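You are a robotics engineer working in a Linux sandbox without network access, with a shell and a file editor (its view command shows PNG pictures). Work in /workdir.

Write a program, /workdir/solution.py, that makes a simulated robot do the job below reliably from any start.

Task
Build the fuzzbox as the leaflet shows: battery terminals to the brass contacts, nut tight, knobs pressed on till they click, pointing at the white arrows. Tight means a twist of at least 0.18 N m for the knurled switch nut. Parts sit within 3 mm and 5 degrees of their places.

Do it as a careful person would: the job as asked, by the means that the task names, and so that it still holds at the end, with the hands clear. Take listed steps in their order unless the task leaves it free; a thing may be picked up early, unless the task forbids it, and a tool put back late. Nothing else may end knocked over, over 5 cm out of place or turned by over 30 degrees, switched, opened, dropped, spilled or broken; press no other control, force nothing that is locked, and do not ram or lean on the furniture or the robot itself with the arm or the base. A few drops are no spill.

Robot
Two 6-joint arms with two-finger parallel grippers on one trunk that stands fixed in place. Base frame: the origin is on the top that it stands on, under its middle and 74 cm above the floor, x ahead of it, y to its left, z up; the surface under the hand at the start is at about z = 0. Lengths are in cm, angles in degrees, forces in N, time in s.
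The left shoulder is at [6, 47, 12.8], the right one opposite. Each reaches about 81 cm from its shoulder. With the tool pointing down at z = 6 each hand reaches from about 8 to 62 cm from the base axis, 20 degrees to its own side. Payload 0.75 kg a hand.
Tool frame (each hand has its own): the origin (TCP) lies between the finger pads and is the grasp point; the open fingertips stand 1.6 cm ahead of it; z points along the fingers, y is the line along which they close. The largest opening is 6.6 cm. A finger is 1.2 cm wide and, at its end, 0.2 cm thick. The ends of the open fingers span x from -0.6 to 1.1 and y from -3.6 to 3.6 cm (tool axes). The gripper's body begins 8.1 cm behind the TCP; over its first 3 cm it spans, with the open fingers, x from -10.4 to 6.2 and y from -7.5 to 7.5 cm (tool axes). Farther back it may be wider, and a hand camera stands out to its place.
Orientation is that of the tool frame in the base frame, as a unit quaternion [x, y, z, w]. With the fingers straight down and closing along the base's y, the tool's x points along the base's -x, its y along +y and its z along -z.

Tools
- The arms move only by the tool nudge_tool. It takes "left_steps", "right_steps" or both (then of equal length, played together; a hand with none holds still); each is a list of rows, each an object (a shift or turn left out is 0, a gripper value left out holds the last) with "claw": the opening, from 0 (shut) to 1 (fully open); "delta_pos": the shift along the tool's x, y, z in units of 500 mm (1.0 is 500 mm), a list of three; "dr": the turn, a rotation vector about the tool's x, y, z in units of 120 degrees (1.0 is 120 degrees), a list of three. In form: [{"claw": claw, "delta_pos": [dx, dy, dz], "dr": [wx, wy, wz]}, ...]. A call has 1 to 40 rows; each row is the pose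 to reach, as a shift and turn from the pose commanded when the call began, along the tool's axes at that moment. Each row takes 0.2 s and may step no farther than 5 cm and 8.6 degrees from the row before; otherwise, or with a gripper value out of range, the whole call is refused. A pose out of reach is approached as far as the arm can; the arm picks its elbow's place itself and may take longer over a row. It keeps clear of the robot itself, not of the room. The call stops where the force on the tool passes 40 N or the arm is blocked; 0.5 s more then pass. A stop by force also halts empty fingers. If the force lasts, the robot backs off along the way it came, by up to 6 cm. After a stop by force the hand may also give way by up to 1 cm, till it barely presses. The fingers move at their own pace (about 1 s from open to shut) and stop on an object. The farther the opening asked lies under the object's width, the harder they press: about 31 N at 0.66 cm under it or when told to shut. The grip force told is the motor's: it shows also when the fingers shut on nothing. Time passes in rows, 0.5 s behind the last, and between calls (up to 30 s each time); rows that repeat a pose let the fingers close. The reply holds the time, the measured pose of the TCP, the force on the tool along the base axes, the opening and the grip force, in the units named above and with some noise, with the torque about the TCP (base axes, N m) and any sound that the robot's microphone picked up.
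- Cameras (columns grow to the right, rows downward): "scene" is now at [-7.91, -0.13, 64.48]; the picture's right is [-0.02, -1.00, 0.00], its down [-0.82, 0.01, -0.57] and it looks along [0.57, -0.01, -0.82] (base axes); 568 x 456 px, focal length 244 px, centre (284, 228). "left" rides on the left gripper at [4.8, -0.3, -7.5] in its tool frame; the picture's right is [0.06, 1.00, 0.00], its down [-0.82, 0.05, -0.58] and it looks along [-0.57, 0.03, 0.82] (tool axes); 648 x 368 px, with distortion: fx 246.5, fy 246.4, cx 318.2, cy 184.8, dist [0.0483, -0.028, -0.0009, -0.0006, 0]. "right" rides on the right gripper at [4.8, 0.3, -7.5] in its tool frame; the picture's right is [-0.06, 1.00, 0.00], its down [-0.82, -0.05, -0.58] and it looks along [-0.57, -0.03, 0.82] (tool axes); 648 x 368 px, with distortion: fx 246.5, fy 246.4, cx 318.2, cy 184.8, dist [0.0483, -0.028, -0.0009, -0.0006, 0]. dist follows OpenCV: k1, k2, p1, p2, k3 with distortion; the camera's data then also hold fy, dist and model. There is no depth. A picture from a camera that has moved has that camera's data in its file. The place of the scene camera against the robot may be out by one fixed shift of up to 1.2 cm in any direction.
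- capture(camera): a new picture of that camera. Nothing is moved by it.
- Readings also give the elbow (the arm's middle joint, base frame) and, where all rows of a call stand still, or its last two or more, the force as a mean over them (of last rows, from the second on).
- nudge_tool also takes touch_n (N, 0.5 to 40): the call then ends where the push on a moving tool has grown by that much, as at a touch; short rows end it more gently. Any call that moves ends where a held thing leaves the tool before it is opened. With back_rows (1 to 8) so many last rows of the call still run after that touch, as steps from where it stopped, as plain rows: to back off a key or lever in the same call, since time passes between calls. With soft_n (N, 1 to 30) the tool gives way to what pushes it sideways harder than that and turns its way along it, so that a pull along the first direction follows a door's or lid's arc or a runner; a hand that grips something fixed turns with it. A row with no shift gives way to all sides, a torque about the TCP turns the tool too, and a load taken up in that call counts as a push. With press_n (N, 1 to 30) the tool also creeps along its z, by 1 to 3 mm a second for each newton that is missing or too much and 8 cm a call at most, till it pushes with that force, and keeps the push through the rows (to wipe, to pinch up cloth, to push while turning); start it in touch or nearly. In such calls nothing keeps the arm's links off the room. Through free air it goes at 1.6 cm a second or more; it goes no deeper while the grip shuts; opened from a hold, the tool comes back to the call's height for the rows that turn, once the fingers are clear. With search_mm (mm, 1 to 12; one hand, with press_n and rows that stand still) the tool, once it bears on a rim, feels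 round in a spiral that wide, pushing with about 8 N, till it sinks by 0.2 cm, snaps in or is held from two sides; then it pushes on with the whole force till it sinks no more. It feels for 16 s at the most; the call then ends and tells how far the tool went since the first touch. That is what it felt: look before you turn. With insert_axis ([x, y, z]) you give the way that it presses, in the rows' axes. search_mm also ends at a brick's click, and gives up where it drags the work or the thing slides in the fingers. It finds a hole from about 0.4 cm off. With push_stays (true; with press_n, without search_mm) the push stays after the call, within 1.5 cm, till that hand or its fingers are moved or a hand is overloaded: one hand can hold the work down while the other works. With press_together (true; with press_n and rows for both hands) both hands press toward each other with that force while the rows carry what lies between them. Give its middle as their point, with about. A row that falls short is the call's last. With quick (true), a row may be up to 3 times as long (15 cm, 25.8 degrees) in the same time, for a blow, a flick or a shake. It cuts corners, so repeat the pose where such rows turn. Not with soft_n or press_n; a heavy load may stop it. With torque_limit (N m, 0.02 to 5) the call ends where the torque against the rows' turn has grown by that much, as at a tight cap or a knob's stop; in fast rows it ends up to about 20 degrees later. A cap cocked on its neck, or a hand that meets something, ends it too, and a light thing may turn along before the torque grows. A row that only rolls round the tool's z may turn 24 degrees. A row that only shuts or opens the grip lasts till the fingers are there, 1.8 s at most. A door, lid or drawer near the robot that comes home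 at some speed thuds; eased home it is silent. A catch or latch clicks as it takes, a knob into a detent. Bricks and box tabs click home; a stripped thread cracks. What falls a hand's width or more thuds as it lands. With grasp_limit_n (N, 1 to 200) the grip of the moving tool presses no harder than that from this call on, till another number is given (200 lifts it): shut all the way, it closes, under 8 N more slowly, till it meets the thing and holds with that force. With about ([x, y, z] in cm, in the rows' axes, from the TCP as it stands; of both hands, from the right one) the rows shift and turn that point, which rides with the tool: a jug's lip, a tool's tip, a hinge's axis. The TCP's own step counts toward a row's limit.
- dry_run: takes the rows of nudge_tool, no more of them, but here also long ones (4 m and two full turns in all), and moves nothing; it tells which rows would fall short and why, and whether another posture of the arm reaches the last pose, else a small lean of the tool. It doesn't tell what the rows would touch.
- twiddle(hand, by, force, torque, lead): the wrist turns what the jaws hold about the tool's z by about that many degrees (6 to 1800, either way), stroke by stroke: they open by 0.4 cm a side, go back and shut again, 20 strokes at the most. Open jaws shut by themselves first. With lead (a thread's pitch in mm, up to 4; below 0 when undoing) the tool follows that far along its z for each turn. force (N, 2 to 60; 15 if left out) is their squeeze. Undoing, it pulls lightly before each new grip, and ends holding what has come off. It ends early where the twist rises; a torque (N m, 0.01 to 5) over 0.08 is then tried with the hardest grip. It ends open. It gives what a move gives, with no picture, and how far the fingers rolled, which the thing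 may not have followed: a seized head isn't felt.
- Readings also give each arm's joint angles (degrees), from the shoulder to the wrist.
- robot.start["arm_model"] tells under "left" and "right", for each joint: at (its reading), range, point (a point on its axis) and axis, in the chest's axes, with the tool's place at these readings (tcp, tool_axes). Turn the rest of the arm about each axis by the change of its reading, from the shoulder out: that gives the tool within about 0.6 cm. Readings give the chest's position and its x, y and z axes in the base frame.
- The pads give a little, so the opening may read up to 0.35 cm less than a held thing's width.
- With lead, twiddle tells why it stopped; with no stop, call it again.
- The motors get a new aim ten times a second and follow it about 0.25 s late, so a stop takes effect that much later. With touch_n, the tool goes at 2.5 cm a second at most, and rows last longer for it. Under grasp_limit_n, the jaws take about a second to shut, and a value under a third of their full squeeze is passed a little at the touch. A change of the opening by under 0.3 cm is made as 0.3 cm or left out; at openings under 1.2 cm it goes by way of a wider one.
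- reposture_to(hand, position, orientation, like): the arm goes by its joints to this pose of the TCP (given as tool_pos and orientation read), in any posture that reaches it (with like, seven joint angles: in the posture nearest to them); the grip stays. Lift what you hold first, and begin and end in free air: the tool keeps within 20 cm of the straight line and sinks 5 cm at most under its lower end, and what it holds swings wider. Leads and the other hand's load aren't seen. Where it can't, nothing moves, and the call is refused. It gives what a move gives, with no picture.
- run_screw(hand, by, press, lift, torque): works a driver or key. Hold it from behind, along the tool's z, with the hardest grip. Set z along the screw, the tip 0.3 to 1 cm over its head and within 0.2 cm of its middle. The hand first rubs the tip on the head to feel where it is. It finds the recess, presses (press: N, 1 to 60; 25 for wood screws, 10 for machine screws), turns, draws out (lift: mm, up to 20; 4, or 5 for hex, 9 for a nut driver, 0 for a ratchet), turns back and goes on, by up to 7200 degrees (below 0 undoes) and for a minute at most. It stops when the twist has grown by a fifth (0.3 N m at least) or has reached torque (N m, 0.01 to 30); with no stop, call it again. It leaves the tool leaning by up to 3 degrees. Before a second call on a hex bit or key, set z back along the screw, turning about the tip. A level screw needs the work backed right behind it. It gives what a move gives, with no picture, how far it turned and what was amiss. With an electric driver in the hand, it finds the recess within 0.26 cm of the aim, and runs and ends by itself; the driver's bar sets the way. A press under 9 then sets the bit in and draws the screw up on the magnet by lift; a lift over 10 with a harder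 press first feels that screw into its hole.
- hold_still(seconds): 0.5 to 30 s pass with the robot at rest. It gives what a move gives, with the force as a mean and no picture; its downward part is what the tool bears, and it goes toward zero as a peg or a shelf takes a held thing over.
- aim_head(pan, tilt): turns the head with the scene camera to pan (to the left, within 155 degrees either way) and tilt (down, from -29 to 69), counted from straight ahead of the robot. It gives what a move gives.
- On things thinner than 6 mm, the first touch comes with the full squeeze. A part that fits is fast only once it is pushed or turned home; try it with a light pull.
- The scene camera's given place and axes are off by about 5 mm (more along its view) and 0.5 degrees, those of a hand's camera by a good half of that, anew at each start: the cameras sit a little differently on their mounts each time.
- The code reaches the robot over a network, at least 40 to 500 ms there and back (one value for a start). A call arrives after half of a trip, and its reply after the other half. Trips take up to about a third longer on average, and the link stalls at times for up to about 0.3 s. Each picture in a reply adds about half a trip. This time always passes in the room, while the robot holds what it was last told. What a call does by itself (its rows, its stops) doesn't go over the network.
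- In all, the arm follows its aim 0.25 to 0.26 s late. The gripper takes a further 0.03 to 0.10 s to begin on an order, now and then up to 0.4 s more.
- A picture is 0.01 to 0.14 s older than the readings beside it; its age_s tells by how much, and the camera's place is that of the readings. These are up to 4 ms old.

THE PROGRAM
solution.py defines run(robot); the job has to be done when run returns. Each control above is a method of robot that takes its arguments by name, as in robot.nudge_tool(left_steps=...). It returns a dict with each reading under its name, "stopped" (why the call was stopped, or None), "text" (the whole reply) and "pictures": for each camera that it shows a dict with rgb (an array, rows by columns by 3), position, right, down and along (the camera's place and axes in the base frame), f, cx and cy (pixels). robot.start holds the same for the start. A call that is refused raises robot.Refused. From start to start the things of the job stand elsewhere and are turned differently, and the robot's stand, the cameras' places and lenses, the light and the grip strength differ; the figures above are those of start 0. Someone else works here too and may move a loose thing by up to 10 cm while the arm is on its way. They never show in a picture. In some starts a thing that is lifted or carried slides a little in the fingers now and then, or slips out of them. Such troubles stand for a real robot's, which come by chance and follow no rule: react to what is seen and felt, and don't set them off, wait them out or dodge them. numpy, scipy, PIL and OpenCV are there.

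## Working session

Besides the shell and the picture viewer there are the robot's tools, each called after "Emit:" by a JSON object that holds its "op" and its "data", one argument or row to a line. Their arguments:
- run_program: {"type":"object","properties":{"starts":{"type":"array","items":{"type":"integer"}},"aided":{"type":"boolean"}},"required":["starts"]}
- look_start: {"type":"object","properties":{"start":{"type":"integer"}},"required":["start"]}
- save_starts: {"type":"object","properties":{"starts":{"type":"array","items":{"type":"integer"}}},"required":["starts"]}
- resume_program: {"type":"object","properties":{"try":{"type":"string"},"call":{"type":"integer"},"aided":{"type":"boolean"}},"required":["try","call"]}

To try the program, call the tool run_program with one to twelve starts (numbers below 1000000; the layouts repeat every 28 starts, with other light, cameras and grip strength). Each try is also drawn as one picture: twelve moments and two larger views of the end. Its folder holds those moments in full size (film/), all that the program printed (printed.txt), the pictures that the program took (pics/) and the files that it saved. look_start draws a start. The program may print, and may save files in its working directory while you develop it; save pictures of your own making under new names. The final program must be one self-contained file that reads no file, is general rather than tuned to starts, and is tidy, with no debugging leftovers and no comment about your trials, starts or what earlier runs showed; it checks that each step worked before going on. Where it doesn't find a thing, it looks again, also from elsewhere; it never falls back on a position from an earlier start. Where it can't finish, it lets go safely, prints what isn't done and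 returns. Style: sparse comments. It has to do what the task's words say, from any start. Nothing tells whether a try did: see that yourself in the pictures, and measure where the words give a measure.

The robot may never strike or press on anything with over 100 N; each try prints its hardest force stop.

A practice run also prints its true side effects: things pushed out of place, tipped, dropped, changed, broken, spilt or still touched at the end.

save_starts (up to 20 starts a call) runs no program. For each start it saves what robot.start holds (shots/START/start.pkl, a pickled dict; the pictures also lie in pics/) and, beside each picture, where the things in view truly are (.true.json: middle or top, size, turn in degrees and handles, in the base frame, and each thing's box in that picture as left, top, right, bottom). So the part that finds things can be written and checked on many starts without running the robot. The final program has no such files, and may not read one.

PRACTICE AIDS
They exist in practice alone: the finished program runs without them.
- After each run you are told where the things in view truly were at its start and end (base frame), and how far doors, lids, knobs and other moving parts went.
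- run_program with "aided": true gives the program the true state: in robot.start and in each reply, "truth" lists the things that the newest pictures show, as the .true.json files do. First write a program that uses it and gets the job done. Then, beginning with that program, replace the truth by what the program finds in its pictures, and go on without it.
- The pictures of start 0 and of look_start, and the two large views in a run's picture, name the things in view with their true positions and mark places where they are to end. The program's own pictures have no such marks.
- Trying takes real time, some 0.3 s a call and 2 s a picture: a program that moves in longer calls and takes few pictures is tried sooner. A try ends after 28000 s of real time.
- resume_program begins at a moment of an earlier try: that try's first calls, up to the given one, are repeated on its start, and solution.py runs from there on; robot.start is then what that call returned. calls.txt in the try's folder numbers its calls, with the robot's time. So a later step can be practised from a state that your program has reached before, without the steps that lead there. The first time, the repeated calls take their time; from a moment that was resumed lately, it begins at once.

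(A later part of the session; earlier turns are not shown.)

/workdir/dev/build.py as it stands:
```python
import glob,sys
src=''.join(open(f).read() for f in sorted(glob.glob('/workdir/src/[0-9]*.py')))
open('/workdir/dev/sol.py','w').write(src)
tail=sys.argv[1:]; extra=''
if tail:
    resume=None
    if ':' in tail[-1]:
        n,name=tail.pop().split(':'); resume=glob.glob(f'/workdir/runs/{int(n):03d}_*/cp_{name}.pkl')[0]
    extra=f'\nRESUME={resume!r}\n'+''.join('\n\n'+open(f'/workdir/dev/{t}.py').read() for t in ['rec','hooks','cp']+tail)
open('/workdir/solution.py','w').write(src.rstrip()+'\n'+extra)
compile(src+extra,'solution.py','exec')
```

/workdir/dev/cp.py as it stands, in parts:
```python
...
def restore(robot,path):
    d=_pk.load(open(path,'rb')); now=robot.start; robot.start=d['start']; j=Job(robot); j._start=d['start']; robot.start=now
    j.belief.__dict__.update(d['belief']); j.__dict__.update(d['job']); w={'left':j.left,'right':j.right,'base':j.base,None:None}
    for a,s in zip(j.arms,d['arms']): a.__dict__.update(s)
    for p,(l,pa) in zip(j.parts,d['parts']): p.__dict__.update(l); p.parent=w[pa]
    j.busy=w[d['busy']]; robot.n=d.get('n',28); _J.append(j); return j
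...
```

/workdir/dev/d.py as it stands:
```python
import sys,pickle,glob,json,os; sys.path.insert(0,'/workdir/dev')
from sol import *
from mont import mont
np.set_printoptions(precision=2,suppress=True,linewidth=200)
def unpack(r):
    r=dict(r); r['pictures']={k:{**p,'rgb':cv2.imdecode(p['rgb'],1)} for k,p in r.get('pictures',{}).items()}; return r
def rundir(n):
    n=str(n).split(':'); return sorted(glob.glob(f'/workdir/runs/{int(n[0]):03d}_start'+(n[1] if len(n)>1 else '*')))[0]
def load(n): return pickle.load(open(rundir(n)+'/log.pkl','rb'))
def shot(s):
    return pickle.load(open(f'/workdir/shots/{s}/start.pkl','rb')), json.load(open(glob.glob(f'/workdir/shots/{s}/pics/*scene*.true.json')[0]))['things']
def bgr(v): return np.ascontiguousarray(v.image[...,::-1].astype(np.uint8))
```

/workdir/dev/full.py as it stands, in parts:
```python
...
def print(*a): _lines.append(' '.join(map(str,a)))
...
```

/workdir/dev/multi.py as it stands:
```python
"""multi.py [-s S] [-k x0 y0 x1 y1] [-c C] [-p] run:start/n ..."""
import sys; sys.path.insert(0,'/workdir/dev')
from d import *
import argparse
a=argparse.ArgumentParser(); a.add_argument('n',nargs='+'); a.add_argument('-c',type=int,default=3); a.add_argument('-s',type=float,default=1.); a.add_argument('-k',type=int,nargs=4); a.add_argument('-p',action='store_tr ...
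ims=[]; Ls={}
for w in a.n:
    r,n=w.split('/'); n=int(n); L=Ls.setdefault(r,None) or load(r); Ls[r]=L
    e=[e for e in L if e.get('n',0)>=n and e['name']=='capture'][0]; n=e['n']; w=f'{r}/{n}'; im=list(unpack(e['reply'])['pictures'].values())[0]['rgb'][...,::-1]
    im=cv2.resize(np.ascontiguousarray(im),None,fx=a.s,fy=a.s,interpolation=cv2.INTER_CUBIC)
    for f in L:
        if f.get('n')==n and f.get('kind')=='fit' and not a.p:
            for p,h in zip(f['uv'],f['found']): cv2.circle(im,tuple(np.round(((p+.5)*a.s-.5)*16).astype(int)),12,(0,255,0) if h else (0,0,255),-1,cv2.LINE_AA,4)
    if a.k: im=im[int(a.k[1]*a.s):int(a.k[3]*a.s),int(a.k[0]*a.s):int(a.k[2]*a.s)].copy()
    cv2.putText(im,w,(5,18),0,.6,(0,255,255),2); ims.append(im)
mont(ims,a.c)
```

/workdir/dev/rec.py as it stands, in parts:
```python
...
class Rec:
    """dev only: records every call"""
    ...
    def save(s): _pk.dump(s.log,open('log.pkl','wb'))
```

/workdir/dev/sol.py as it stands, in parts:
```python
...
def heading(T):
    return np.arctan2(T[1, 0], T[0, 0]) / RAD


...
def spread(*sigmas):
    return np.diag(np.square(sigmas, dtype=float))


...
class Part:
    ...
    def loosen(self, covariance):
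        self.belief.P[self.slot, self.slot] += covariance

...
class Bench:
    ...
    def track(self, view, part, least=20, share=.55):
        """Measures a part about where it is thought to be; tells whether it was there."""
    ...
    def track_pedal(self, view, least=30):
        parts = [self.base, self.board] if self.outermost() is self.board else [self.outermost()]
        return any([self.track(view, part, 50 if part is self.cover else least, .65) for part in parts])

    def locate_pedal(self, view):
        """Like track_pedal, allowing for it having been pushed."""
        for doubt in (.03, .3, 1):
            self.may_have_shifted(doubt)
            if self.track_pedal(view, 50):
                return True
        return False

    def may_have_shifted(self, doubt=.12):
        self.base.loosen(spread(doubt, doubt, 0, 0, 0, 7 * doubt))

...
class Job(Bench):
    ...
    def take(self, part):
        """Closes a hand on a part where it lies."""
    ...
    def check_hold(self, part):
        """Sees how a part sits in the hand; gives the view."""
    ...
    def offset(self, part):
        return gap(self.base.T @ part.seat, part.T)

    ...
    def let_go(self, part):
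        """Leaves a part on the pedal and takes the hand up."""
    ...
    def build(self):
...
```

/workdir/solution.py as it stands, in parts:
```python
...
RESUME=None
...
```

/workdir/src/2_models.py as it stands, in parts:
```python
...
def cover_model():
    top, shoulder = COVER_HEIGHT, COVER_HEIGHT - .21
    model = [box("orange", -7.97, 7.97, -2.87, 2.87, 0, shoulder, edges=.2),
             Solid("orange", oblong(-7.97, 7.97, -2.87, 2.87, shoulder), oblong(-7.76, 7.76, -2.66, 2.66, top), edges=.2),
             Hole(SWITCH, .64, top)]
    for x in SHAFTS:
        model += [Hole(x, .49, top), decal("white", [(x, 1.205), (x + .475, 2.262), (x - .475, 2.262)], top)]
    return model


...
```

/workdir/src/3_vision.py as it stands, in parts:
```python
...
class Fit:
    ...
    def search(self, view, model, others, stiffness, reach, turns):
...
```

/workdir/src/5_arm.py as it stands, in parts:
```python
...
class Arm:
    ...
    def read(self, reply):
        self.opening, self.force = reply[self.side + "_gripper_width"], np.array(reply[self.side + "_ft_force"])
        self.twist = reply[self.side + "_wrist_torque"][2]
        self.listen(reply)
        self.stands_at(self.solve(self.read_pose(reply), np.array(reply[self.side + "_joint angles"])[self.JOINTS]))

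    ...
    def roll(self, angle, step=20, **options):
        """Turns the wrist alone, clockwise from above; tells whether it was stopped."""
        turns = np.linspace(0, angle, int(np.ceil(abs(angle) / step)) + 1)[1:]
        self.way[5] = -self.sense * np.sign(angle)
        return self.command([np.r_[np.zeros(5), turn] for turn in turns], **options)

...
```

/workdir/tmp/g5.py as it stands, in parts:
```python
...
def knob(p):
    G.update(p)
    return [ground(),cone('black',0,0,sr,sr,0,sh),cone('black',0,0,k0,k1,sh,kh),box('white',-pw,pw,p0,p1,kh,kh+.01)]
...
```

```bash
cd /workdir; sed -i 's/edges=\.2)/edges=.12)/g' src/2_models.py; cat > tmp/q6.py <<'E'
import re,glob,sys
from collections import defaultdict
for run in sys.argv[1:]:
  R=defaultdict(list)
  for f in sorted(glob.glob(f'/workdir/runs/0{run}_start*/dev.txt')):
    ls=open(f).read().split('\n'); 
    for i,l in enumerate(ls):
        if l.startswith('LOWER'):
            k=i-1; mv=[]
            while k>0 and not re.match(r'\[\d+\] t=\S+ [LR][s ] ',ls[k]):
                m=re.match(r'\[(\d+)\] t=(\S+) [LR]t .*off \[(.*?)\]',ls[k])
                if m: mv.append((float(m[2]),[float(x) for x in m[3].split()]))
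                k-=1
            mv=mv[::-1]; sw=[b for a,b in zip(mv,mv[1:]) if b[0]-a[0]>2.3]
            name=l.split()[1]; ok='True' in l
            R[name].append((len(sw),ok,f.split('_start')[1].split('/')[0],[s[1][2] for s in sw]))
  for n,v in R.items(): print(run,n,len(v),'direct',sum(a==0 and ok for a,ok,_,_ in v),[(s,ok,h) for a,ok,s,h in v if a or not ok])
E
python3 tmp/q6.py 24 25; grep -n -B12 -A6 "trouble" runs/025_start18/dev.txt | cut -c1-250
```

```text
24 battery 15 direct 7 [('10', True, [0.02]), ('11', True, [0.21]), ('13', False, [0.47, 0.24]), ('13', True, [0.25]), ('2', True, [0.04]), ('7', False, []), ('7', False, [0.55, 0.54, 0.52, 0.5, 0.52]), ('8', True, [0.37, 0.38, 0.26, 0.26, -0.07])]
24 circuit 12 direct 9 [('11', True, [0.31, 0.14]), ('13', True, [1.07, 0.94, 0.98, 0.59]), ('16', True, [0.14])]
24 cover 13 direct 9 [('0', False, []), ('11', True, [0.01]), ('12', True, [0.38, 0.39, 0.36, -0.0]), ('6', True, [0.34, 0.35, -0.09])]
24 nut 12 direct 12 []
24 knob 36 direct 33 [('11', True, [0.09]), ('13', False, []), ('13', True, [1.36, 1.39, 1.53, 0.3])]
25 battery 12 direct 9 [('18', True, [0.01]), ('19', True, [-0.24]), ('21', True, [-0.15])]
25 circuit 12 direct 11 [('18', True, [0.38])]
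25 cover 15 direct 6 [('14', True, [0.06]), ('15', True, [-0.06]), ('19', False, [0.33, 0.33, 0.32, 0.32, 0.31]), ('19', False, [0.33, 0.33, 0.32, 0.33, 0.31]), ('19', False, [0.34, 0.34, 0.34, 0.32, 0.31]), ('19', False, [0.31, 0.32, 0.31, 0.31, 0.27]), ('19', True, [0.33, 0.33, 0.34, 0.34, -0.07]), ('20', True, [0.4, 0.02]), ('3', True, [0.01])]
25 nut 11 direct 11 []
25 knob 33 direct 33 []
108-  [86] left cover ok  n=232 sh=0.92 su=0.2 [-0.    0.01 -0.07 -0.47 -0.21 -0.  ]
109-[87] t=148.6 L  [25.24 25.33  7.45] y-96 err [ 0.21  0.07 -0.05] [-0.2 -0.3  0.2] f [-2.8  4.7  0.9] w 6.61   
110-  [88] left cover ok  n=232 sh=0.99 su=0.9 [ 0.02  0.02 -0.03  0.36 -0.22 -0.03]
111-[89] t=150.0 Ls [25.21 25.34  5.41] y-96 err [-0.06  0.06 -0.08] [-0.1 -0.   0.1] f [ 0.1 -0.5  2.5] w 6.61   
112-[90] t=151.2 Ls [25.21 25.34  4.31] y-96 err [-0.   -0.07  0.07] [-0.1 -0.   0.1] f [ 0.7 -1.1  2.7] w 6.61   
113-  [91] left cover ok  n=201 sh=0.95 su=1.4 [ 0.05  0.01 -0.04  0.16 -0.16  0.01]
114-[92] L grip 0.0 -> 5.74 f [ 1.8 -2.6 -0.8]  
115-[93] t=154.5 L  [25.15 25.29  6.35] y-95 err [ 0.12 -0.23 -0.01] [-0.1 -0.1  0. ] f [-0.2 -0.2 -4.1] w 5.8   
116-  [94] left cover BAD n=56 sh=0.30 su=8.0 [ 0.29  0.4  -0.5  -0.3  -0.56  0.69]
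117-  [94] left cover ok  n=206 sh=0.95 su=3.9 [-0.13 -0.04 -1.96 -0.14  0.21  0.41]
118-  hold cover pad at [-0.01  0.03  2.07] up [-0.  0. -1.]
119-[95] t=156.5 L  [29.5   5.37 13.52] y-91 err [-4.28 19.64 -6.54] [-0.4  0.1 -4.2] f [-0.7  0.6 -0.8] w 0.0  stopped in row 1 (left hand): the held thing left the tool; the commanded pose is now the measured one 
120:trouble: stopped in row 1 (left hand): the held thing left the tool; the commanded pose is now the measured one
121-[97] L RESYNC [27.11 34.87 20.41]
122-[97] t=160.1 L  [27. 35. 20.] y-30 err [ 0.11 -0.13  0.41] [-0.4 -0.7  0. ] f [ 1.7 -1.   1.2] w 0.0   
123-[99] t=163.4 L  [26.67 31.59 13.5 ] y-94 err [-0.09  0.11 -0.01] [-0.   0.2  0.2] f [0.4 0.  3. ] w 0.0   
124-[100] L grip 6.6 -> 6.61 f [ 1.8 -1.7  0.1]  
125-  [101] left cover ok  n=236 sh=0.93 su=0.2 [-0.   -0.   -0.08 -0.53 -0.22 -0.  ]
126-[102] t=172.6 L  [25.29 25.17  7.44] y-95 err [0.11 0.03 0.14] [-0.1 -0.3  0.3] f [-2.2  2.9  0.4] w 6.61   
127-  [103] left cover ok  n=230 sh=1.00 su=1.0 [ 0.04  0.01 -0.04  0.33 -0.21  0.01]
128-[104] t=174.1 Ls [25.25 25.18  5.39] y-95 err [ 0.   -0.04 -0.07] [-0.3 -0.   0.3] f [ 1.  -0.6  2.4] w 6.61   
129-[105] t=175.2 Ls [25.25 25.18  4.29] y-95 err [ 0.05 -0.02  0.1 ] [-0.3 -0.3 -0.2] f [ 1.2 -0.2  2.6] w 6.61   
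130-  [106] left cover ok  n=201 sh=0.96 su=1.1 [ 0.02  0.02 -0.03  0.08 -0.17  0.02]
131-[107] L grip 0.0 -> 5.74 f [ 0.8 -0.7 -0.2]  
132-[108] t=178.6 L  [25.27 25.23  6.39] y-96 err [-0.01 -0.14 -0.23] [ 0.3  0.1 -0.1] f [-0.3  0.8 -5. ] w 5.74   
133-  [109] left cover ok  n=171 sh=0.89 su=0.6 [ 0.01  0.03  0.    0.59 -0.06 -0.05]
134-  hold cover pad at [-0.17 -0.01  0.13] up [ 0.   -0.01 -1.  ]
135-[110] t=181.1 L  [29.45  5.55 11.58] y-91 err [-3.57 17.11  0.05] [ 0.2  0.  -4.4] f [ 1.3 -2.4  0.5] w 0.0  stopped in row 5 (left hand): the held thing left the tool; the commanded pose is now the measured one 
136:trouble: stopped in row 5 (left hand): the held thing left the tool; the commanded pose is now the measured one
137-[112] L RESYNC [26.87 35.11 20.47]
138-[112] t=184.7 L  [27. 35. 20.] y-30 err [-0.13  0.11  0.47] [-0.7 -0.6 -0.5] f [ 1.2  0.6 -1.3] w 0.0   
139-[114] t=188.2 L  [26.89 31.5  13.5 ] y-95 err [-0.11  0.08  0.02] [ 0.2  0.2 -0.3] f [0.5 0.4 2.9] w 0.0   
140-[115] L grip 6.6 -> 6.55 f [ 2.3 -1.6  1.1]  
141-  [116] left cover ok  n=221 sh=0.92 su=0.2 [-0.    0.01 -0.08 -0.02 -0.3  -0.  ]
142-[117] t=197.1 L  [25.33 25.08  7.43] y-96 err [0.11 0.16 0.25] [-0.  -0.  -0.1] f [-2.1  3.5 -0.2] w 6.55   
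```

```bash
cd /workdir; grep -n -B14 -A12 "pedal is not" runs/025_start15/dev.txt | cut -c1-220; grep -n "MISS knob" -B42 runs/025_start14/dev.txt | head -60 | cut -c1-200
```

```text
318-  hold knob pad at [ 0.04  0.07 -0.16] up [-0.01 -0.01 -1.  ]
319-  [265] left cover BAD n=37 sh=0.95 su=0.7 [-0.04  0.09  0.02  0.06 -0.    0.03]
320-  [265] left cover BAD n=37 sh=0.95 su=0.3 [-0.04  0.1   0.01  0.02 -0.01  0.03]
321-  [265] left cover BAD n=37 sh=0.95 su=0.1 [-0.04  0.11  0.    0.   -0.    0.04]
322-[266] t=410.0 L  [27. 35. 12.] y-30 err [-0.17  0.13  0.14] [-0.   0.1 -0. ] f [ 4.1 -2.5 -0.4] w 1.85   
323-[269] t=415.7 R  [27.58  4.27 16.12] y0 err [-0.05  0.04 -0.09] [-0.   0.1  0. ] f [-1.9 -5.7  0.4] w 6.6   
324-  [270] right cover ok  n=195 sh=1.00 su=0.7 [ 0.   -0.02 -0.11  0.01 -0.1   0.23]
325-[271] t=420.3 R  [ 27. -35.  20.] y30 err [-0.04  0.1  -0.18] [ 0.1  0.  -0.2] f [3.7 1.9 1.7] w 6.6   
326-[272] t=423.4 L  [27.24  9.69  9.7 ] y-33 err [-0.    0.15  0.05] [-0.   0.1  0.1] f [-2.6  5.2 -0.4] w 1.85 off [-0.15 -0.02  2.53 -0.13 -0.02  0.06]  
327-  [273] left knob ok  n=35 sh=0.92 su=3.9 [ -0.     0.    -0.01  -0.44   0.39 -12.2 ]
328-  hold knob pad at [ 0.02  0.07 -0.15] up [-0.02 -0.02 -1.  ]
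329-  [273] left cover BAD n=36 sh=0.97 su=0.4 [ 0.    0.04  0.02  0.02 -0.02  0.11]
330-  [273] left cover BAD n=36 sh=0.97 su=0.2 [ 0.    0.05  0.01  0.01 -0.01  0.13]
331-  [273] left cover BAD n=36 sh=0.97 su=0.0 [ 0.    0.05  0.    0.   -0.    0.13]
332:trouble: the pedal is not in sight
333-[275] t=430.7 L  [41.09  1.06  4.69] y94 err [-0.01 -0.19 -0.1 ] [-0.3 -0.3 -0.2] f [-7.8  9.5 -1.4] w 1.85   
334-[276] t=431.7 Ls [41.09  1.06  3.79] y94 err [-0.11 -0.01 -0.36] [ 0.4  0.2 -0. ] f [ 1.9 -2.7  1.7] w 1.85   
335-[277] t=432.8 Lt [41.09  1.06  3.19] y94 err [-0.15  0.07 -0.16] [ 0.5  0.2 -0.2] f [ 5.6 -7.4 11.3] w 1.85   
336-[278] L grip 3.3 -> 3.35 f [-5.9  7.6 -2.5]  
337-[279] t=435.2 L  [40.95  1.15  6.2 ] y94 err [ 0.07 -0.04  0.05] [-0.2 -0.2  0.2] f [-6.3  8.9 -1.2] w 3.35   
338-[281] t=441.4 L  [27. 35. 20.] y-30 err [-0.02 -0.08  0.1 ] [0.3 0.1 0.2] f [ 3.7 -2.6  2.1] w 3.35   
339-[283] t=445.9 L  [41.71  1.09  9.96] y-26 err [0.06 0.16 0.13] [ 0.1  0.3 -0.1] f [-6.7  9.4 -3. ] w 3.35   
340-[284] L grip 6.6 -> 6.6 f [ 1.3 -1.7 -0.5]  
341-  [285] left knob ok  n=55 sh=0.90 su=1.6 [-0.   -0.    0.24 -0.06 -0.05  0.02]
342-[286] t=450.1 L  [40.95  0.59  5.84] y-70 err [-0.03  0.13  0.17] [-0.2 -0.  -0.1] f [-7.7 10.3 -1.6] w 3.3   
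343-  [287] left knob ok  n=61 sh=0.97 su=0.9 [ 0.01  0.04  0.   -0.09  0.13 -0.65]
344-[288] t=451.4 Ls [40.95  0.63  4.44] y-70 err [-0.1   0.15 -0.2 ] [ 0.5  0.5 -0.1] f [ 1.6 -1.9  1.9] w 3.3   
290-  [238] right cover ok  n=197 sh=0.95 su=2.1 [ 0.   -0.11  0.01 -0.12  0.07 -0.64]
291-  [238] right nut ok  n=57 sh=0.95 su=2.5 [ 0.08 -0.07  0.33  0.17  0.08 -0.14]
292-nut height 0.3148066749259315
293-CHECKPOINT tight call 238 base [26.95  4.12  1.39] -95.1
294-[239] t=380.5 R  [43.71 -2.09  9.96] y25 err [ 0.11 -0.09  0.14] [ 0.   0.1 -0. ] f [-7.4 -9.1 -0.3] w 6.6   
295-  [240] right knob ok  n=53 sh=0.93 su=2.0 [ 0.05 -0.11  0.32  0.25  0.09 -0.28]
296-[241] t=382.7 R  [43.23 -2.25  5.88] y18 err [ 0.09  0.01 -0.06] [-0.2  0.2  0.1] f [ 5.8  9.  -0.8] w 3.3   
297-  [242] right knob ok  n=56 sh=0.92 su=2.2 [ 0.02  0.08 -0.23 -0.25 -0.32 -0.68]
298-[243] t=384.1 Rs [43.31 -2.19  4.46] y18 err [0.01 0.05 0.13] [ 0.1 -0.1  0.2] f [-0.4 -1.2  0.9] w 3.3   
299-[244] t=385.2 Rs [43.31 -2.19  3.36] y18 err [-0.1  -0.02  0.  ] [-0.1 -0.2  0. ] f [2.1 1.3 2.2] w 3.3   
300-  [245] right knob ok  n=56 sh=0.78 su=1.0 [ 0.03  0.02  0.04 -0.05 -0.21 -0.16]
301-[246] R grip 0.0 -> 1.82 f [ 0.5 -0.2  0.3]  
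302-[247] t=388.6 R  [43.22 -2.2   5.3 ] y18 err [-0.1   0.07 -0.1 ] [ 0.1  0.2 -0.1] f [-0.1 -0.4 -3.5] w 1.82   
303-  [248] right knob ok  n=39 sh=0.87 su=1.5 [ 0.01 -0.13  0.03 -3.47  0.72 -4.05]
304-  hold knob pad at [-0.   -0.01 -0.08] up [-0.43 -0.03 -0.9 ]
305-[249] t=391.8 R  [27.23  9.69  9.79] y17 err [ 0.01 -0.14  0.27] [0.1 0.1 0.2] f [ -2.5 -11.5  -2.8] w 1.82 off [ 0.13  0.02  2.76 -0.12  0.11  0.19]  
306-  [250] right knob ok  n=27 sh=0.60 su=0.6 [ 0.02  0.01  0.02  0.26 -0.12  1.11]
307-  hold knob pad at [-0.02 -0.01 -0.09] up [-0.43 -0.03 -0.9 ]
308-  [250] right cover ok  n=184 sh=0.99 su=2.6 [-0.14  0.21 -0.04  0.02  0.02 -0.36]
309-[251] t=393.4 R  [27.36  9.83  9.77] y15 err [-0.09 -0.02 -0.01] [-0.1 -0.   0.1] f [ -1.9 -13.2  -2.2] w 1.82 off [ 0.03 -0.08  2.47  0.03 -0.08  0.06]  
310-[252] t=394.6 Rs [27.36  9.83  9.51] y15 err [-0.07 -0.1  -0.33] [-0.3 -0.   0.1] f [0.1 1.6 2.3] w 1.82 off [ 0.12 -0.05  1.89  0.08 -0.3   0.06]  
311-  [253] right knob ok  n=25 sh=0.57 su=1.2 [-0.05  0.08 -0.04  2.22  1.52  0.07]
312-  hold knob pad at [ 0.01 -0.05 -0.06] up [-0.38 -0.04 -0.92]
313-  [253] right cover ok  n=159 sh=0.98 su=1.2 [-0.03  0.01  0.01 -0.09  0.02 -0.16]
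314-[254] t=396.1 R  [27.38  9.86  9.6 ] y15 err [ 0.01  0.07 -0.  ] [ 0.2 -0.1 -0.1] f [ -3.2 -13.   -3. ] w 1.82 off [-0.08  0.    2.27  0.08  0.18 -0.14]  
315-[255] t=397.2 Rs [27.38  9.86  9.  ] y15 err [-0.04 -0.06 -0.04] [-0.3  0.2 -0.1] f [-0.4  2.5  2.6] w 1.82 off [ 0.08 -0.03  1.63 -0.15 -0.35 -0.06]  
316-[256] t=398.5 Rt [27.38  9.86  8.46] y15 err [ 0.01 -0.01 -0.05] [-0.5  0.1  0.1] f [0.6 1.7 1.2] w 1.82 off [ 0.03  0.02  1.07 -0.02 -0.47  0.09]  
317-[257] t=399.8 Rt [27.38  9.86  7.96] y15 err [ 0.04  0.05 -0.2 ] [-0.5  0.2  0. ] f [-0.5  4.2  2.4] w 1.82 off [-0.04  0.02  0.42 -0.14 -0.48  0.03]  
318-[258] t=401.1 Rt [27.38  9.86  7.88] y15 err [ 0.05  0.03 -0.2 ] [-0.5  0.2 -0.2] f [-2.  -8.9 -1.6] w 1.82 off [-0.01  0.04  0.35 -0.12 -0.56 -0.21]  
319-  [259] right knob ok  n=27 sh=0.56 su=0.7 [ 0.01 -0.02  0.02  1.67  0.4   0.62]
320-  hold knob pad at [-0.01 -0.01 -0.08] up [-0.36 -0.04 -0.93]
321-  [259] right cover ok  n=138 sh=0.99 su=1.2 [-0.06  0.04  0.01 -0.12 -0.09 -0.29]
322-LOWER knob True off [ 0.04 -0.04  0.35  1.66  0.    0.73]
323-[260] t=404.1 Rt [27.43  9.93  7.31] y14 err [0.09 0.12 0.22] [ 0.1 -0.3 -0.1] f [-1.2 -4.9  5.2] w 1.82 off [-0.09  0.05  0.22  1.9   0.17 -0.15]  
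324-  [261] right knob ok  n=27 sh=0.57 su=0.2 [ 0.   -0.01  0.01  0.06  0.16  0.37]
325-  hold knob pad at [-0.01  0.   -0.09] up [-0.35 -0.04 -0.93]
326-  [261] right cover ok  n=127 sh=0.95 su=1.0 [ 0.02  0.02  0.02 -0.07 -0.08 -0.03]
327-[262] t=407.0 Rt [27.43  9.93  7.31] y14 err [0.04 0.01 0.08] [-0.  -0.2 -0.1] f [-1.5 -7.4  2. ] w 1.82 off [ 0.04 -0.02  0.1   1.93  0.15  0.08]  snap
328-[263] R grip 3.3 -> 3.3 f [2.  7.4 1. ]  
329-[264] t=409.6 R  [27.48  9.85 10.69] y14 err [ 0.05 -0.18 -0.93] [-0.5 -0.2 -0.1] f [-3.1 -9.7 -2.4] w 3.3   
330-  [265] right cover ok  n=194 sh=0.99 su=1.0 [-0.03  0.02  0.01 -0.04 -0.05  0.19]
331-  [265] right knob ok  n=58 sh=0.95 su=2.7 [ 0.03 -0.12  0.24  0.61  1.06 -3.41]
332:MISS knob [ 0.07 -0.14  0.3   2.53  1.27 -5.31]
--
344-[276] t=425.9 R  [36.69 -5.33  5.33] y130 err [-0.02  0.01  0.04] [-0.   0.1  0.1] f [ 0.2  0.  -3.7] w 1.87   
345-  [277] right knob ok  n=39 sh=0.97 su=1.3 [ 0.02  0.01 -0.17 -0.4   1.69 -0.42]
346-  hold knob pad at [-0.05 -0.02 -0.01] up [-0.02 -0.   -1.  ]
347-[279] t=434.7 R  [27.47  6.42 10.55] y-66 err [ 0.01 -0.02 -0.05] [-0.   0.3  0.2] f [-3.  -9.5 -2.3] w 1.85 off [-0.13  0.05  3.23  0.8   3.78  0.2 ]  
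348-  [280] right knob ok  n=31 sh=0.89 su=0.9 [ 0.01  0.   -0.07  0.31  0.21 -1.85]
349-  hold knob pad at [-0.07 -0.02  0.06] up [-0.03 -0.01 -1.  ]
350-  [280] right cover ok  n=151 sh=0.97 su=2.3 [ 0.11 -0.23  0.04 -0.18 -0.16  0.2 ]
351-[281] t=436.2 R  [27.41  6.4  10.61] y-65 err [-0.    0.07 -0.12] [-0.1 -0.1  0.1] f [-2.1 -4.8 -1.6] w 1.85 off [-0.22  0.04  3.15  1.2   3.76  0.12]  
352-[283] R RESYNC [27.37  6.63  8.9 ]
353-[283] t=438.5 Rs [27.41  6.4   9.57] y-65 err [-0.04  0.22 -0.67] [-0.3  0.3  0.3] f [ 0.5 -1.3 -2.6] w 1.82 off [-0.21 -0.07  1.55 -0.23 -0.34  0.35]  
354-  [284] right knob ok  n=40 sh=1.00 su=1.8 [ 0.01  0.02  0.01  0.89 -1.18  5.61]
355-  hold knob pad at [-0.05 -0.01  0.05] up [-0.   -0.01 -1.  ]
356-  [284] right cover ok  n=153 sh=0.94 su=1.7 [-0.02  0.01  0.08 -0.02  0.02  0.25]
357-[285] t=440.3 R  [27.4   6.36  9.6 ] y-75 err [-0.28 -0.25 -0.49] [-0.8  0.6 -0.1] f [ 0.8  1.  -3. ] w 1.82 off [ 0.31 -0.28  1.78 -0.56 -0.85 -0.07]  
358-[286] t=441.4 Rs [27.4   6.36  9.  ] y-75 err [-0.04 -0.12 -0.45] [-0.3  0.3 -0.2] f [-3.3 -8.3 -0.3] w 1.82 off [ 0.14 -0.04  1.21 -0.27 -0.37 -0.16]  
359-[287] t=442.5 R  [27.4   6.36  9.6 ] y-75 err [-0.05 -0.14 -0.54] [-0.4  0.4  0.2] f [ -4.3 -11.3  -3.1] w 1.82 off [ 0.16 -0.04  1.73 -0.31 -0.46  0.18]  
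```

```bash
cd /workdir; python3 dev/multi.py -c 3 -s 4 -k 250 110 390 250 25:14/250 25:14/259 25:14/265 25:17/275 25:17/280 25:15/273; grep -n "MISS knob" -B22 runs/025_start17/dev.txt | sed -n 25,48p | cut -c1-200; cat tmp/k2.py | head -40
```

```text
343-[267] t=451.8 R  [21.91  6.34 10.41] y68 err [-0.18  0.07  0.05] [-0.   0.2  0.2] f [ -2.8 -10.8  -1.7] w 1.82 off [-0.05 -0.19  3.09 -0.22 -0.05  0.16]  
344-  [268] right knob ok  n=30 sh=1.00 su=0.3 [-0.03  0.01 -0.03  0.1   0.31  0.4 ]
345-  hold knob pad at [ 0.16 -0.04  0.16] up [-0.03  0.01 -1.  ]
346-  [268] right cover ok  n=133 sh=0.99 su=1.2 [ 0.03 -0.13 -0.01 -0.16 -0.07 -0.14]
347-[269] t=453.5 R  [21.88  6.32 10.43] y67 err [ 0.    0.04 -0.02] [-0.2 -0.2 -0. ] f [ -2.5 -10.   -3.1] w 1.82 off [-0.03  0.01  3.02  0.18 -0.18 -0.02]  
348-[270] t=454.7 Rs [21.88  6.32  9.61] y67 err [0.02 0.02 0.09] [-0.4 -0.1 -0.1] f [0.8 2.2 2.1] w 1.82 off [-0.01  0.03  2.31  0.16 -0.35 -0.09]  
349-  [271] right knob ok  n=29 sh=1.00 su=0.3 [ 0.01 -0.    0.02 -0.21  0.13 -0.44]
350-  hold knob pad at [ 0.15 -0.04  0.14] up [-0.03  0.   -1.  ]
351-  [271] right cover ok  n=138 sh=1.00 su=0.8 [-0.   -0.03 -0.   -0.1  -0.02 -0.08]
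352-[272] t=456.4 Rs [21.88  6.34  9.04] y67 err [ 0.03 -0.07  0.01] [-0.4  0.  -0.1] f [0.3 1.8 1.4] w 1.82 off [ 0.08  0.04  1.68  0.02 -0.37 -0.06]  
353-[273] t=457.8 Rt [21.88  6.34  8.56] y67 err [-0.01 -0.03 -0.19] [-0.3  0.2  0. ] f [1.  3.7 2. ] w 1.82 off [ 0.04 -0.02  1.   -0.14 -0.36  0.03]  
354-[274] t=459.2 Rt [21.88  6.34  8.06] y67 err [ 0.01 -0.12 -0.3 ] [-0.3  0.2 -0.1] f [1.8 2.5 2.8] w 1.82 off [ 0.13  0.01  0.39 -0.14 -0.37 -0.06]  
355-[275] t=460.6 Rt [21.88  6.34  7.92] y67 err [-0.01 -0.07 -0.18] [-0.4  0.2 -0.2] f [-0.4 -7.  -0.7] w 1.82 off [ 0.09 -0.01  0.37 -0.14 -0.37 -0.21]  
356-  [276] right knob ok  n=34 sh=0.87 su=0.6 [ 0.02 -0.01  0.06  0.28  0.21 -0.64]
357-  hold knob pad at [ 0.12 -0.03  0.09] up [-0.03  0.01 -1.  ]
358-  [276] right cover ok  n=124 sh=0.97 su=0.8 [ 0.    0.   -0.02 -0.08  0.07 -0.07]
359-LOWER knob True off [ 0.09 -0.06  0.44  0.18 -0.24 -0.23]
360-[277] t=463.8 Rt [21.83  6.28  7.32] y67 err [0.06 0.04 0.1 ] [ 0.4 -0.1  0. ] f [-1.3 -8.1  1.6] w 1.82 off [ 0.03 -0.    0.1   0.24  0.12 -0.23]  snap
361-[278] R grip 3.3 -> 3.3 f [ 0.5  5.  -0.2]  
362-[279] t=466.5 R  [21.84  6.31 10.78] y67 err [-0.01  0.09 -0.04] [ 0.2 -0.1  0.1] f [ 0.  -0.9 -2.7] w 3.3   
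363-  [280] right cover ok  n=163 sh=1.00 su=0.5 [ 0.01 -0.03  0.   -0.07 -0.04  0.06]
364-  [280] right knob ok  n=51 sh=0.86 su=1.9 [ 0.03 -0.02  0.09  0.38 -1.31  3.24]
365:MISS knob [ 0.06 -0.02  0.17  0.63 -1.19  3.85]
--
import sys; sys.path.insert(0,'/workdir/dev'); sys.path.insert(0,'/workdir/tmp')
from d import *
from r1 import view_of
TR={0:(-2,2,3),1:(1,0,0),2:(-1,0,2),6:(1,0,-2),7:(-1,),8:(1,-1,-1),9:(-1,-1,3),10:(5,2,-1),11:(-2,1,0),12:(-1,2,2),13:(2,-1,0),16:(0,0,-1)}
rows=[]
for s in TR:
    L=load(f'24:{s}'); fits=[f for f in L if f.get('kind')=='fit']
    for k in range(len(TR[s])):
        held=[];free=[]
        for f in fits:
            if f['idx']==5+k and f['good'] and f['parent'] is not None:
                K=f['cam']@f['rel']; cov=[c for c in fits if c['n']==f['n'] and c['part']=='cover' and c['good']]
                if not cov: continue
                C=cov[-1]['cam']@cov[-1]['rel']
                # the knob fit was made with the camera pose of its own moment
                C=f['cam']@cov[-1]['rel']
                loc=inv(C)@K
                if abs(loc[0,3]-SHAFTS[k])>.6 or loc[2,3]>3.4+.55: continue
                v,_=view_of(L,f['n']); v.T=f['cam']
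                a=heading(loc@flat(yaw=pointer_slant(v,K)))
                top=apply(loc,(0,0,1.7))
                P=C@flat(top[0],top[1],top[2]-1.7,0)
                b=pointer_slant(v,P)
                (free if f['parent']=='base' else held).append((a,b,f['n']))
        if held:
            h=np.array(held); fr=np.array(free) if free else np.full((1,3),np.nan)
            print(s,k,'true',TR[s][k],'held own',h[-3:,0].round(1),'flat',h[-3:,1].round(1),'| free own',fr[:,0].round(1),'flat',fr[:,1].round(1),int(h[-1,2]))
            rows.append((TR[s][k],*h[-1,:2],*fr[-1,:2]))
R=np.array(rows); E=R[:,1:]-R[:,:1]; print(np.nanmean(E,0),np.nanstd(E,0))
```

View /workdir/tmp/a.png

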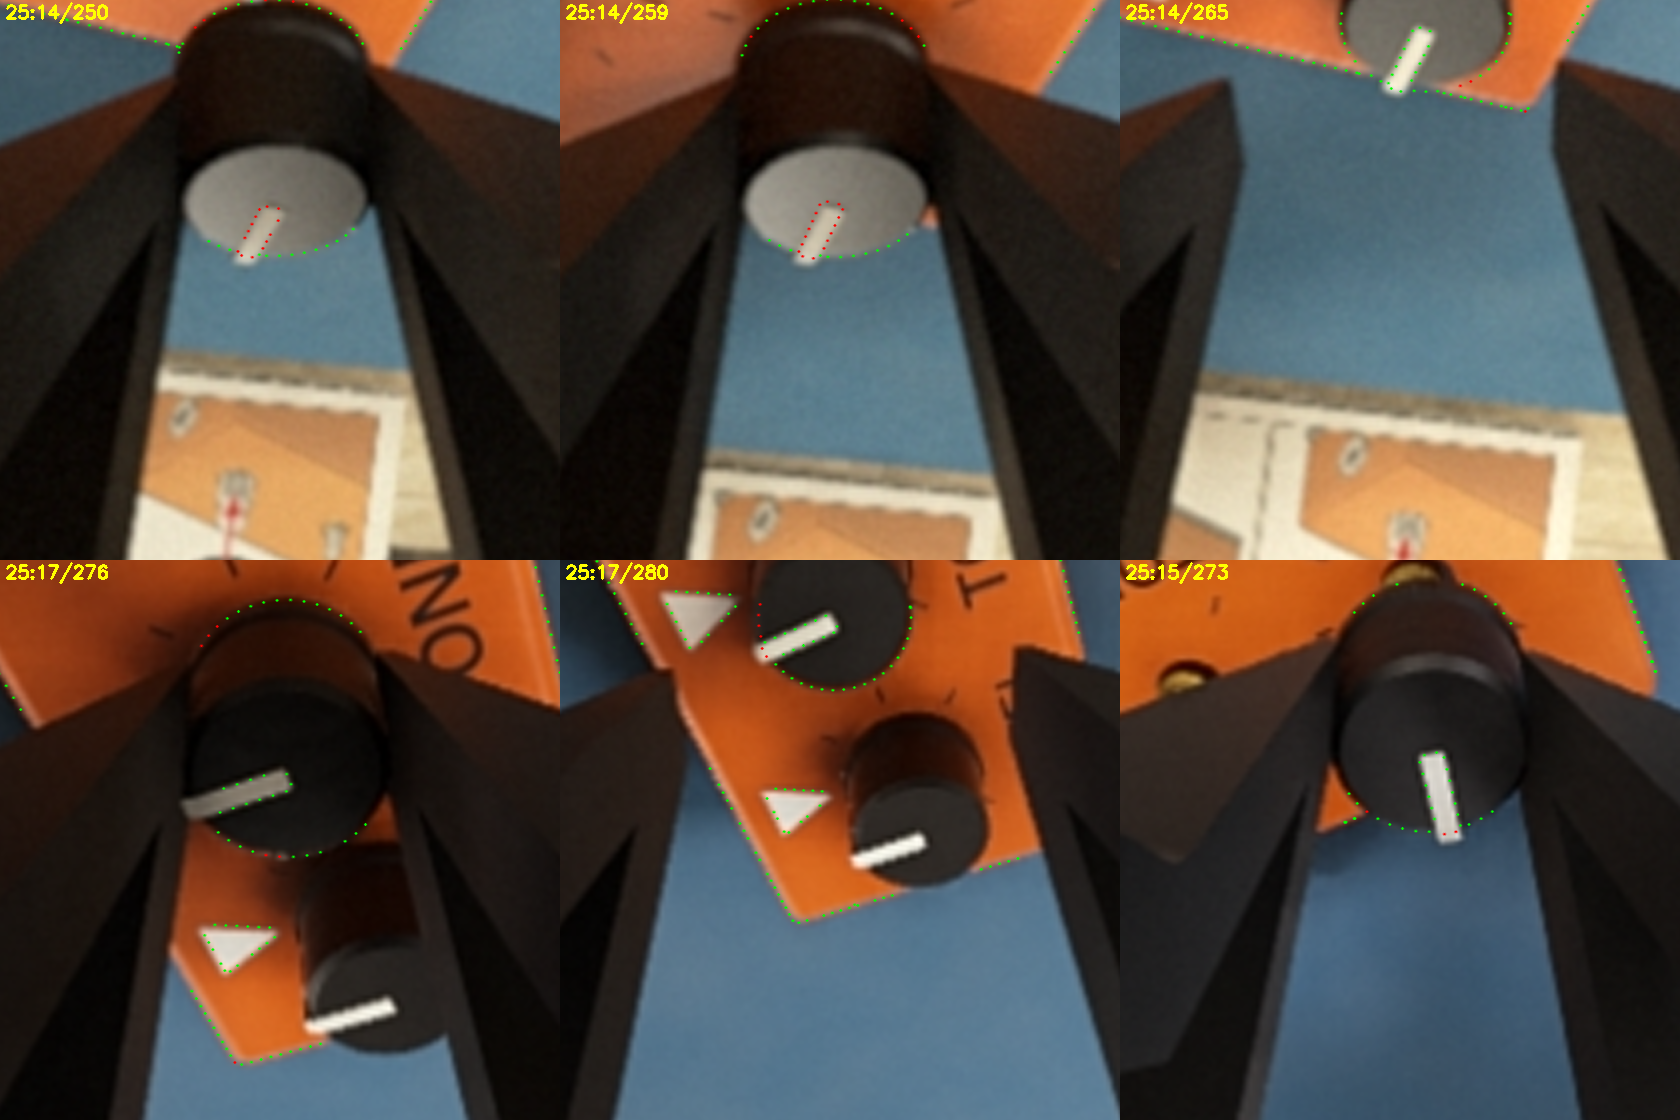

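```bash
cd /workdir; cat > tmp/q7.py <<'E'
import re,glob,sys
for run in sys.argv[1:]:
  for f in sorted(glob.glob(f'/workdir/runs/0{run}_start*/dev.txt')):
    ls=open(f).read().split('\n'); s=f.split('_start')[1].split('/')[0]
    for i,l in enumerate(ls):
        if l.startswith('CHECKPOINT k'):
            k=i
            while not ls[k].startswith('LOWER knob'): k-=1
            seq=[]
            for m in ls[k:i]:
                a=re.search(r'off \[(.*?)\]',m)
                if a: v=[float(x) for x in a[1].split()]; seq.append('%.1f(%.2f)'%(v[5],v[2])+('*' if 'snap' in m else ''))
                elif 'snap' in m: seq.append('tips*')
                if m.startswith('MISS'): seq.append('=> %.1f'%float(m[m.index('[')+1:-1].split()[5]))
                a=re.search(r'knob ok .*\[(.*?)\]$',m)
            y=[re.search(r' y(-?\d+) ',m) for m in ls[k:i]]; y=[a[1] for a in y if a][0]
            print(s,l.split()[1],'y'+y,' '.join(seq))
E
python3 tmp/q7.py 25; grep -n "CHECKPOINT k0" runs/025_start17/dev.txt; cat dev/x8.py | head -30
```

```text
14 k0 y14 0.7(0.35) -0.1(0.22) 0.1(0.10)* => -5.3
14 k1 y-75 0.2(0.51) 0.1(0.10) 0.3(0.15) 0.5(0.14) -0.1(-0.22)* => -2.3
14 k2 y56 -4.2(0.50) -0.1(0.50) 0.0(0.11) -0.0(0.15) 0.5(0.18) 0.6(0.18) 0.1(0.09)* => -2.1
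15 k0 y176 0.2(0.66) 0.1(0.07) -0.1(0.09) -0.3(-0.04)* => -0.7
15 k1 y71 0.3(0.55) 0.1(0.05) 0.5(0.02) -0.0(0.05) -0.1(0.03) -0.3(-0.04)* => 0.1
15 k2 y118 0.1(0.44) 0.3(0.06) 0.3(0.06) 0.2(0.08) -0.0(-0.09)* => 3.5
17 k0 y54 -0.1(0.61) -0.2(0.19) 0.0(0.21) 0.5(0.20) 0.1(0.18) 0.6(0.14) 0.6(0.03)* => 1.0
17 k1 y67 -0.2(0.44) -0.2(0.10)* => 3.9
17 k2 y101 0.3(0.40) 0.5(0.21) 0.1(0.24) -0.0(0.24) 0.4(0.23) 0.4(0.22) -0.4(-0.12)* => -0.7
18 k0 y15 -0.9(0.50) -0.1(0.18) -0.5(0.16) -0.3(0.21) -0.1(0.04)* => -0.2
18 k1 y69 0.1(0.41) -0.1(-0.04)* => 2.9
18 k2 y-124 0.1(0.61) 0.1(0.08) -0.1(0.10) 0.3(0.06) 0.2(0.11) -0.1(-0.04)* => -0.8
19 k0 y85 -0.4(0.38) -0.2(-0.03)* => -1.1
19 k1 y70 0.4(0.45) 0.6(0.02)* => 1.8
19 k2 y56 0.2(0.43) 0.3(-0.03)* => -1.2
20 k0 y20 0.9(0.32) 0.3(0.21) -0.4(0.24) -0.1(0.12)* => -1.4
20 k1 y-69 1.5(0.29) 0.3(0.25) 0.0(0.04)* => 1.3
20 k2 y-67 -0.3(0.48) -0.4(0.16)* => 2.0
21 k0 y50 0.7(0.52) 0.1(0.07) -0.1(0.09) 0.2(0.07) 0.1(-0.02)* => -0.8
21 k1 y112 0.1(0.47) 0.2(0.11) 0.0(0.30) 0.4(0.08) 0.1(0.10) 0.0(0.16) -0.2(0.14) -0.6(0.11) -0.3(-0.02)* => 0.4
21 k2 y-71 0.5(0.46) 0.7(0.14) 0.4(0.16) 0.5(0.18) 0.3(0.15) -0.1(0.11) 0.2(0.14) 0.1(0.00)* => 0.4
24 k0 y72 -0.5(0.58) -0.5(0.19) 0.1(0.30) 0.3(0.29) 0.2(0.15)* => -2.4
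24 k1 y73 0.4(0.22) 0.6(0.20) -0.0(0.21) 0.2(0.21) -0.0(0.17) -0.1(0.17) 0.5(0.02)* => 0.7
24 k2 y57 -0.5(0.52) -0.5(0.11) -0.1(0.13) 0.0(0.14) -0.5(0.14) 0.1(0.05)* => -1.2
26 k0 y37 0.0(0.40) -0.1(0.01)* => -2.0
26 k1 y69 0.1(0.48) 0.2(0.03)* => 1.2
26 k2 y68 -1.1(0.42) 0.0(0.08) 0.1(0.13) 0.3(0.12) 0.1(0.13) 0.5(0.03)* => -0.1
27 k0 y74 -0.6(0.13) 0.1(0.01)* => 0.6
27 k1 y74 -0.1(0.56) 0.2(0.20) -0.0(0.19) 0.6(0.17) 0.3(0.15) -0.0(0.14) 0.2(-0.00)* => 1.7
27 k2 y72 0.5(0.54) 0.9(0.09) 0.5(0.13) 0.1(0.12) -0.1(0.13) 0.2(0.12) 0.1(-0.03)* => 1.5
3 k0 y14 -1.0(0.56) 0.1(0.19) -0.2(0.11)* => -0.4
3 k1 y103 0.2(0.71) 0.2(0.21) -0.2(0.20) 0.4(0.23) -0.2(0.08)* => -0.0
3 k2 y58 -0.7(0.49) 0.2(0.06)* => 0.9
329:CHECKPOINT k0 call 254 base [21.63  4.01  1.26] -95.5
def short(r): return ' | '.join(l for l in r['text'].split('\n') if not l.startswith(('left','chest','head','right_elbow','right_ori','right joints')))
def run(robot):
    robot=Rec(robot)
    try:
        j=restore(robot,RESUME); arm=j.right
        part=j.knobs[0]; seat=flat(SHAFTS[2],0,3.8)
        for h in (-.5,-.7,-.9,-1.1,-1.3,-1.6):
            r=arm.move(j.hand_for(part,seat,h),touching=True,rest=2); print('   offset',j.offset(part,seat),short(r),[k for k in r if not k.startswith(('left','right'))])
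            if arm.force[2]>33: break
        v=arm.look(); j.check_hold(arm,part,v); j.track_assembly(v); print('   seen offset',j.offset(part,seat))
        arm.move(j.hand_for(part,seat,0),touching=True)
        local=inv(j.base.T)@part.T; arm.grip(3.2); part.put(local,spread(.1,.1,.3,2,2,5),j.base)
        v=arm.look(); j.track_assembly(v); j.track(v,part); print('   seen offset',j.offset(part,seat))
        H=arm.T; arm.move(raised(H,2.5)); arm.grip(0)
        top=apply(j.base.T@seat,(0,0,1.7)); H=hand_down(top,heading(H)-180)@pose((-.37,0,-1.7))
        arm.reach(raised(H,.6),sinking=True); arm.look()
        checkpoint(j,'k3')
        for h in (0,-.4,-.8,-1.1,-1.4,-1.7,-2.):
            r=arm.move(raised(H,h),touching=True,rest=2); print(short(r))
            if arm.force[2]>30: break
        arm.look()
        arm.move(raised(H,2),touching=True); arm.move(raised(H,2)); arm.grip(6.6); v=arm.look(); j.track_assembly(v); part.loosen(spread(.02,.02,.2,1,1,3)); j.track(v,part); print('   seen offset',j.offset(part,seat))
    except Exception:
        import traceback; print(traceback.format_exc())
    finally: robot.save()
```

```bash
cd /workdir; python3 - <<'E'
s=open('dev/build.py').read()
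s=s.replace("n,name=tail.pop().split(':'); resume=glob.glob(f'/workdir/runs/{int(n):03d}_*/cp_{name}.pkl')[0]","n,st,name=tail.pop().split(':'); resume=glob.glob(f'/workdir/runs/{int(n):03d}_start{st}/cp_{name}.pkl')[0]")
open('dev/build.py','w').write(s)
E
cat > dev/x9.py <<'E'
def run(robot):
    robot=Rec(robot)
    try:
        j=restore(robot,RESUME); knob=j.knobs[1]
        arm=j.take(knob); print('offset',j.offset(knob))
        for k in range(5):
            arm.roll(3); j.may_have_shifted(.2); j.track_pedal(j.check_hold(knob)); print('offset',j.offset(knob),'base',heading(j.base.T))
        v=j.let_go(knob); j.locate_pedal(v); knob.loosen(spread(0,0,0,0,0,8)); j.track(v,knob); print('offset',j.offset(knob),'base',heading(j.base.T))
    except Exception:
        import traceback; print(traceback.format_exc())
    finally: robot.save()
E
python3 dev/build.py x9 25:17:k1; grep -n "CHECKPOINT k1" runs/025_start17/dev.txt
```

```text
366:CHECKPOINT k1 call 280 base [21.6   4.    1.22] -95.7
```

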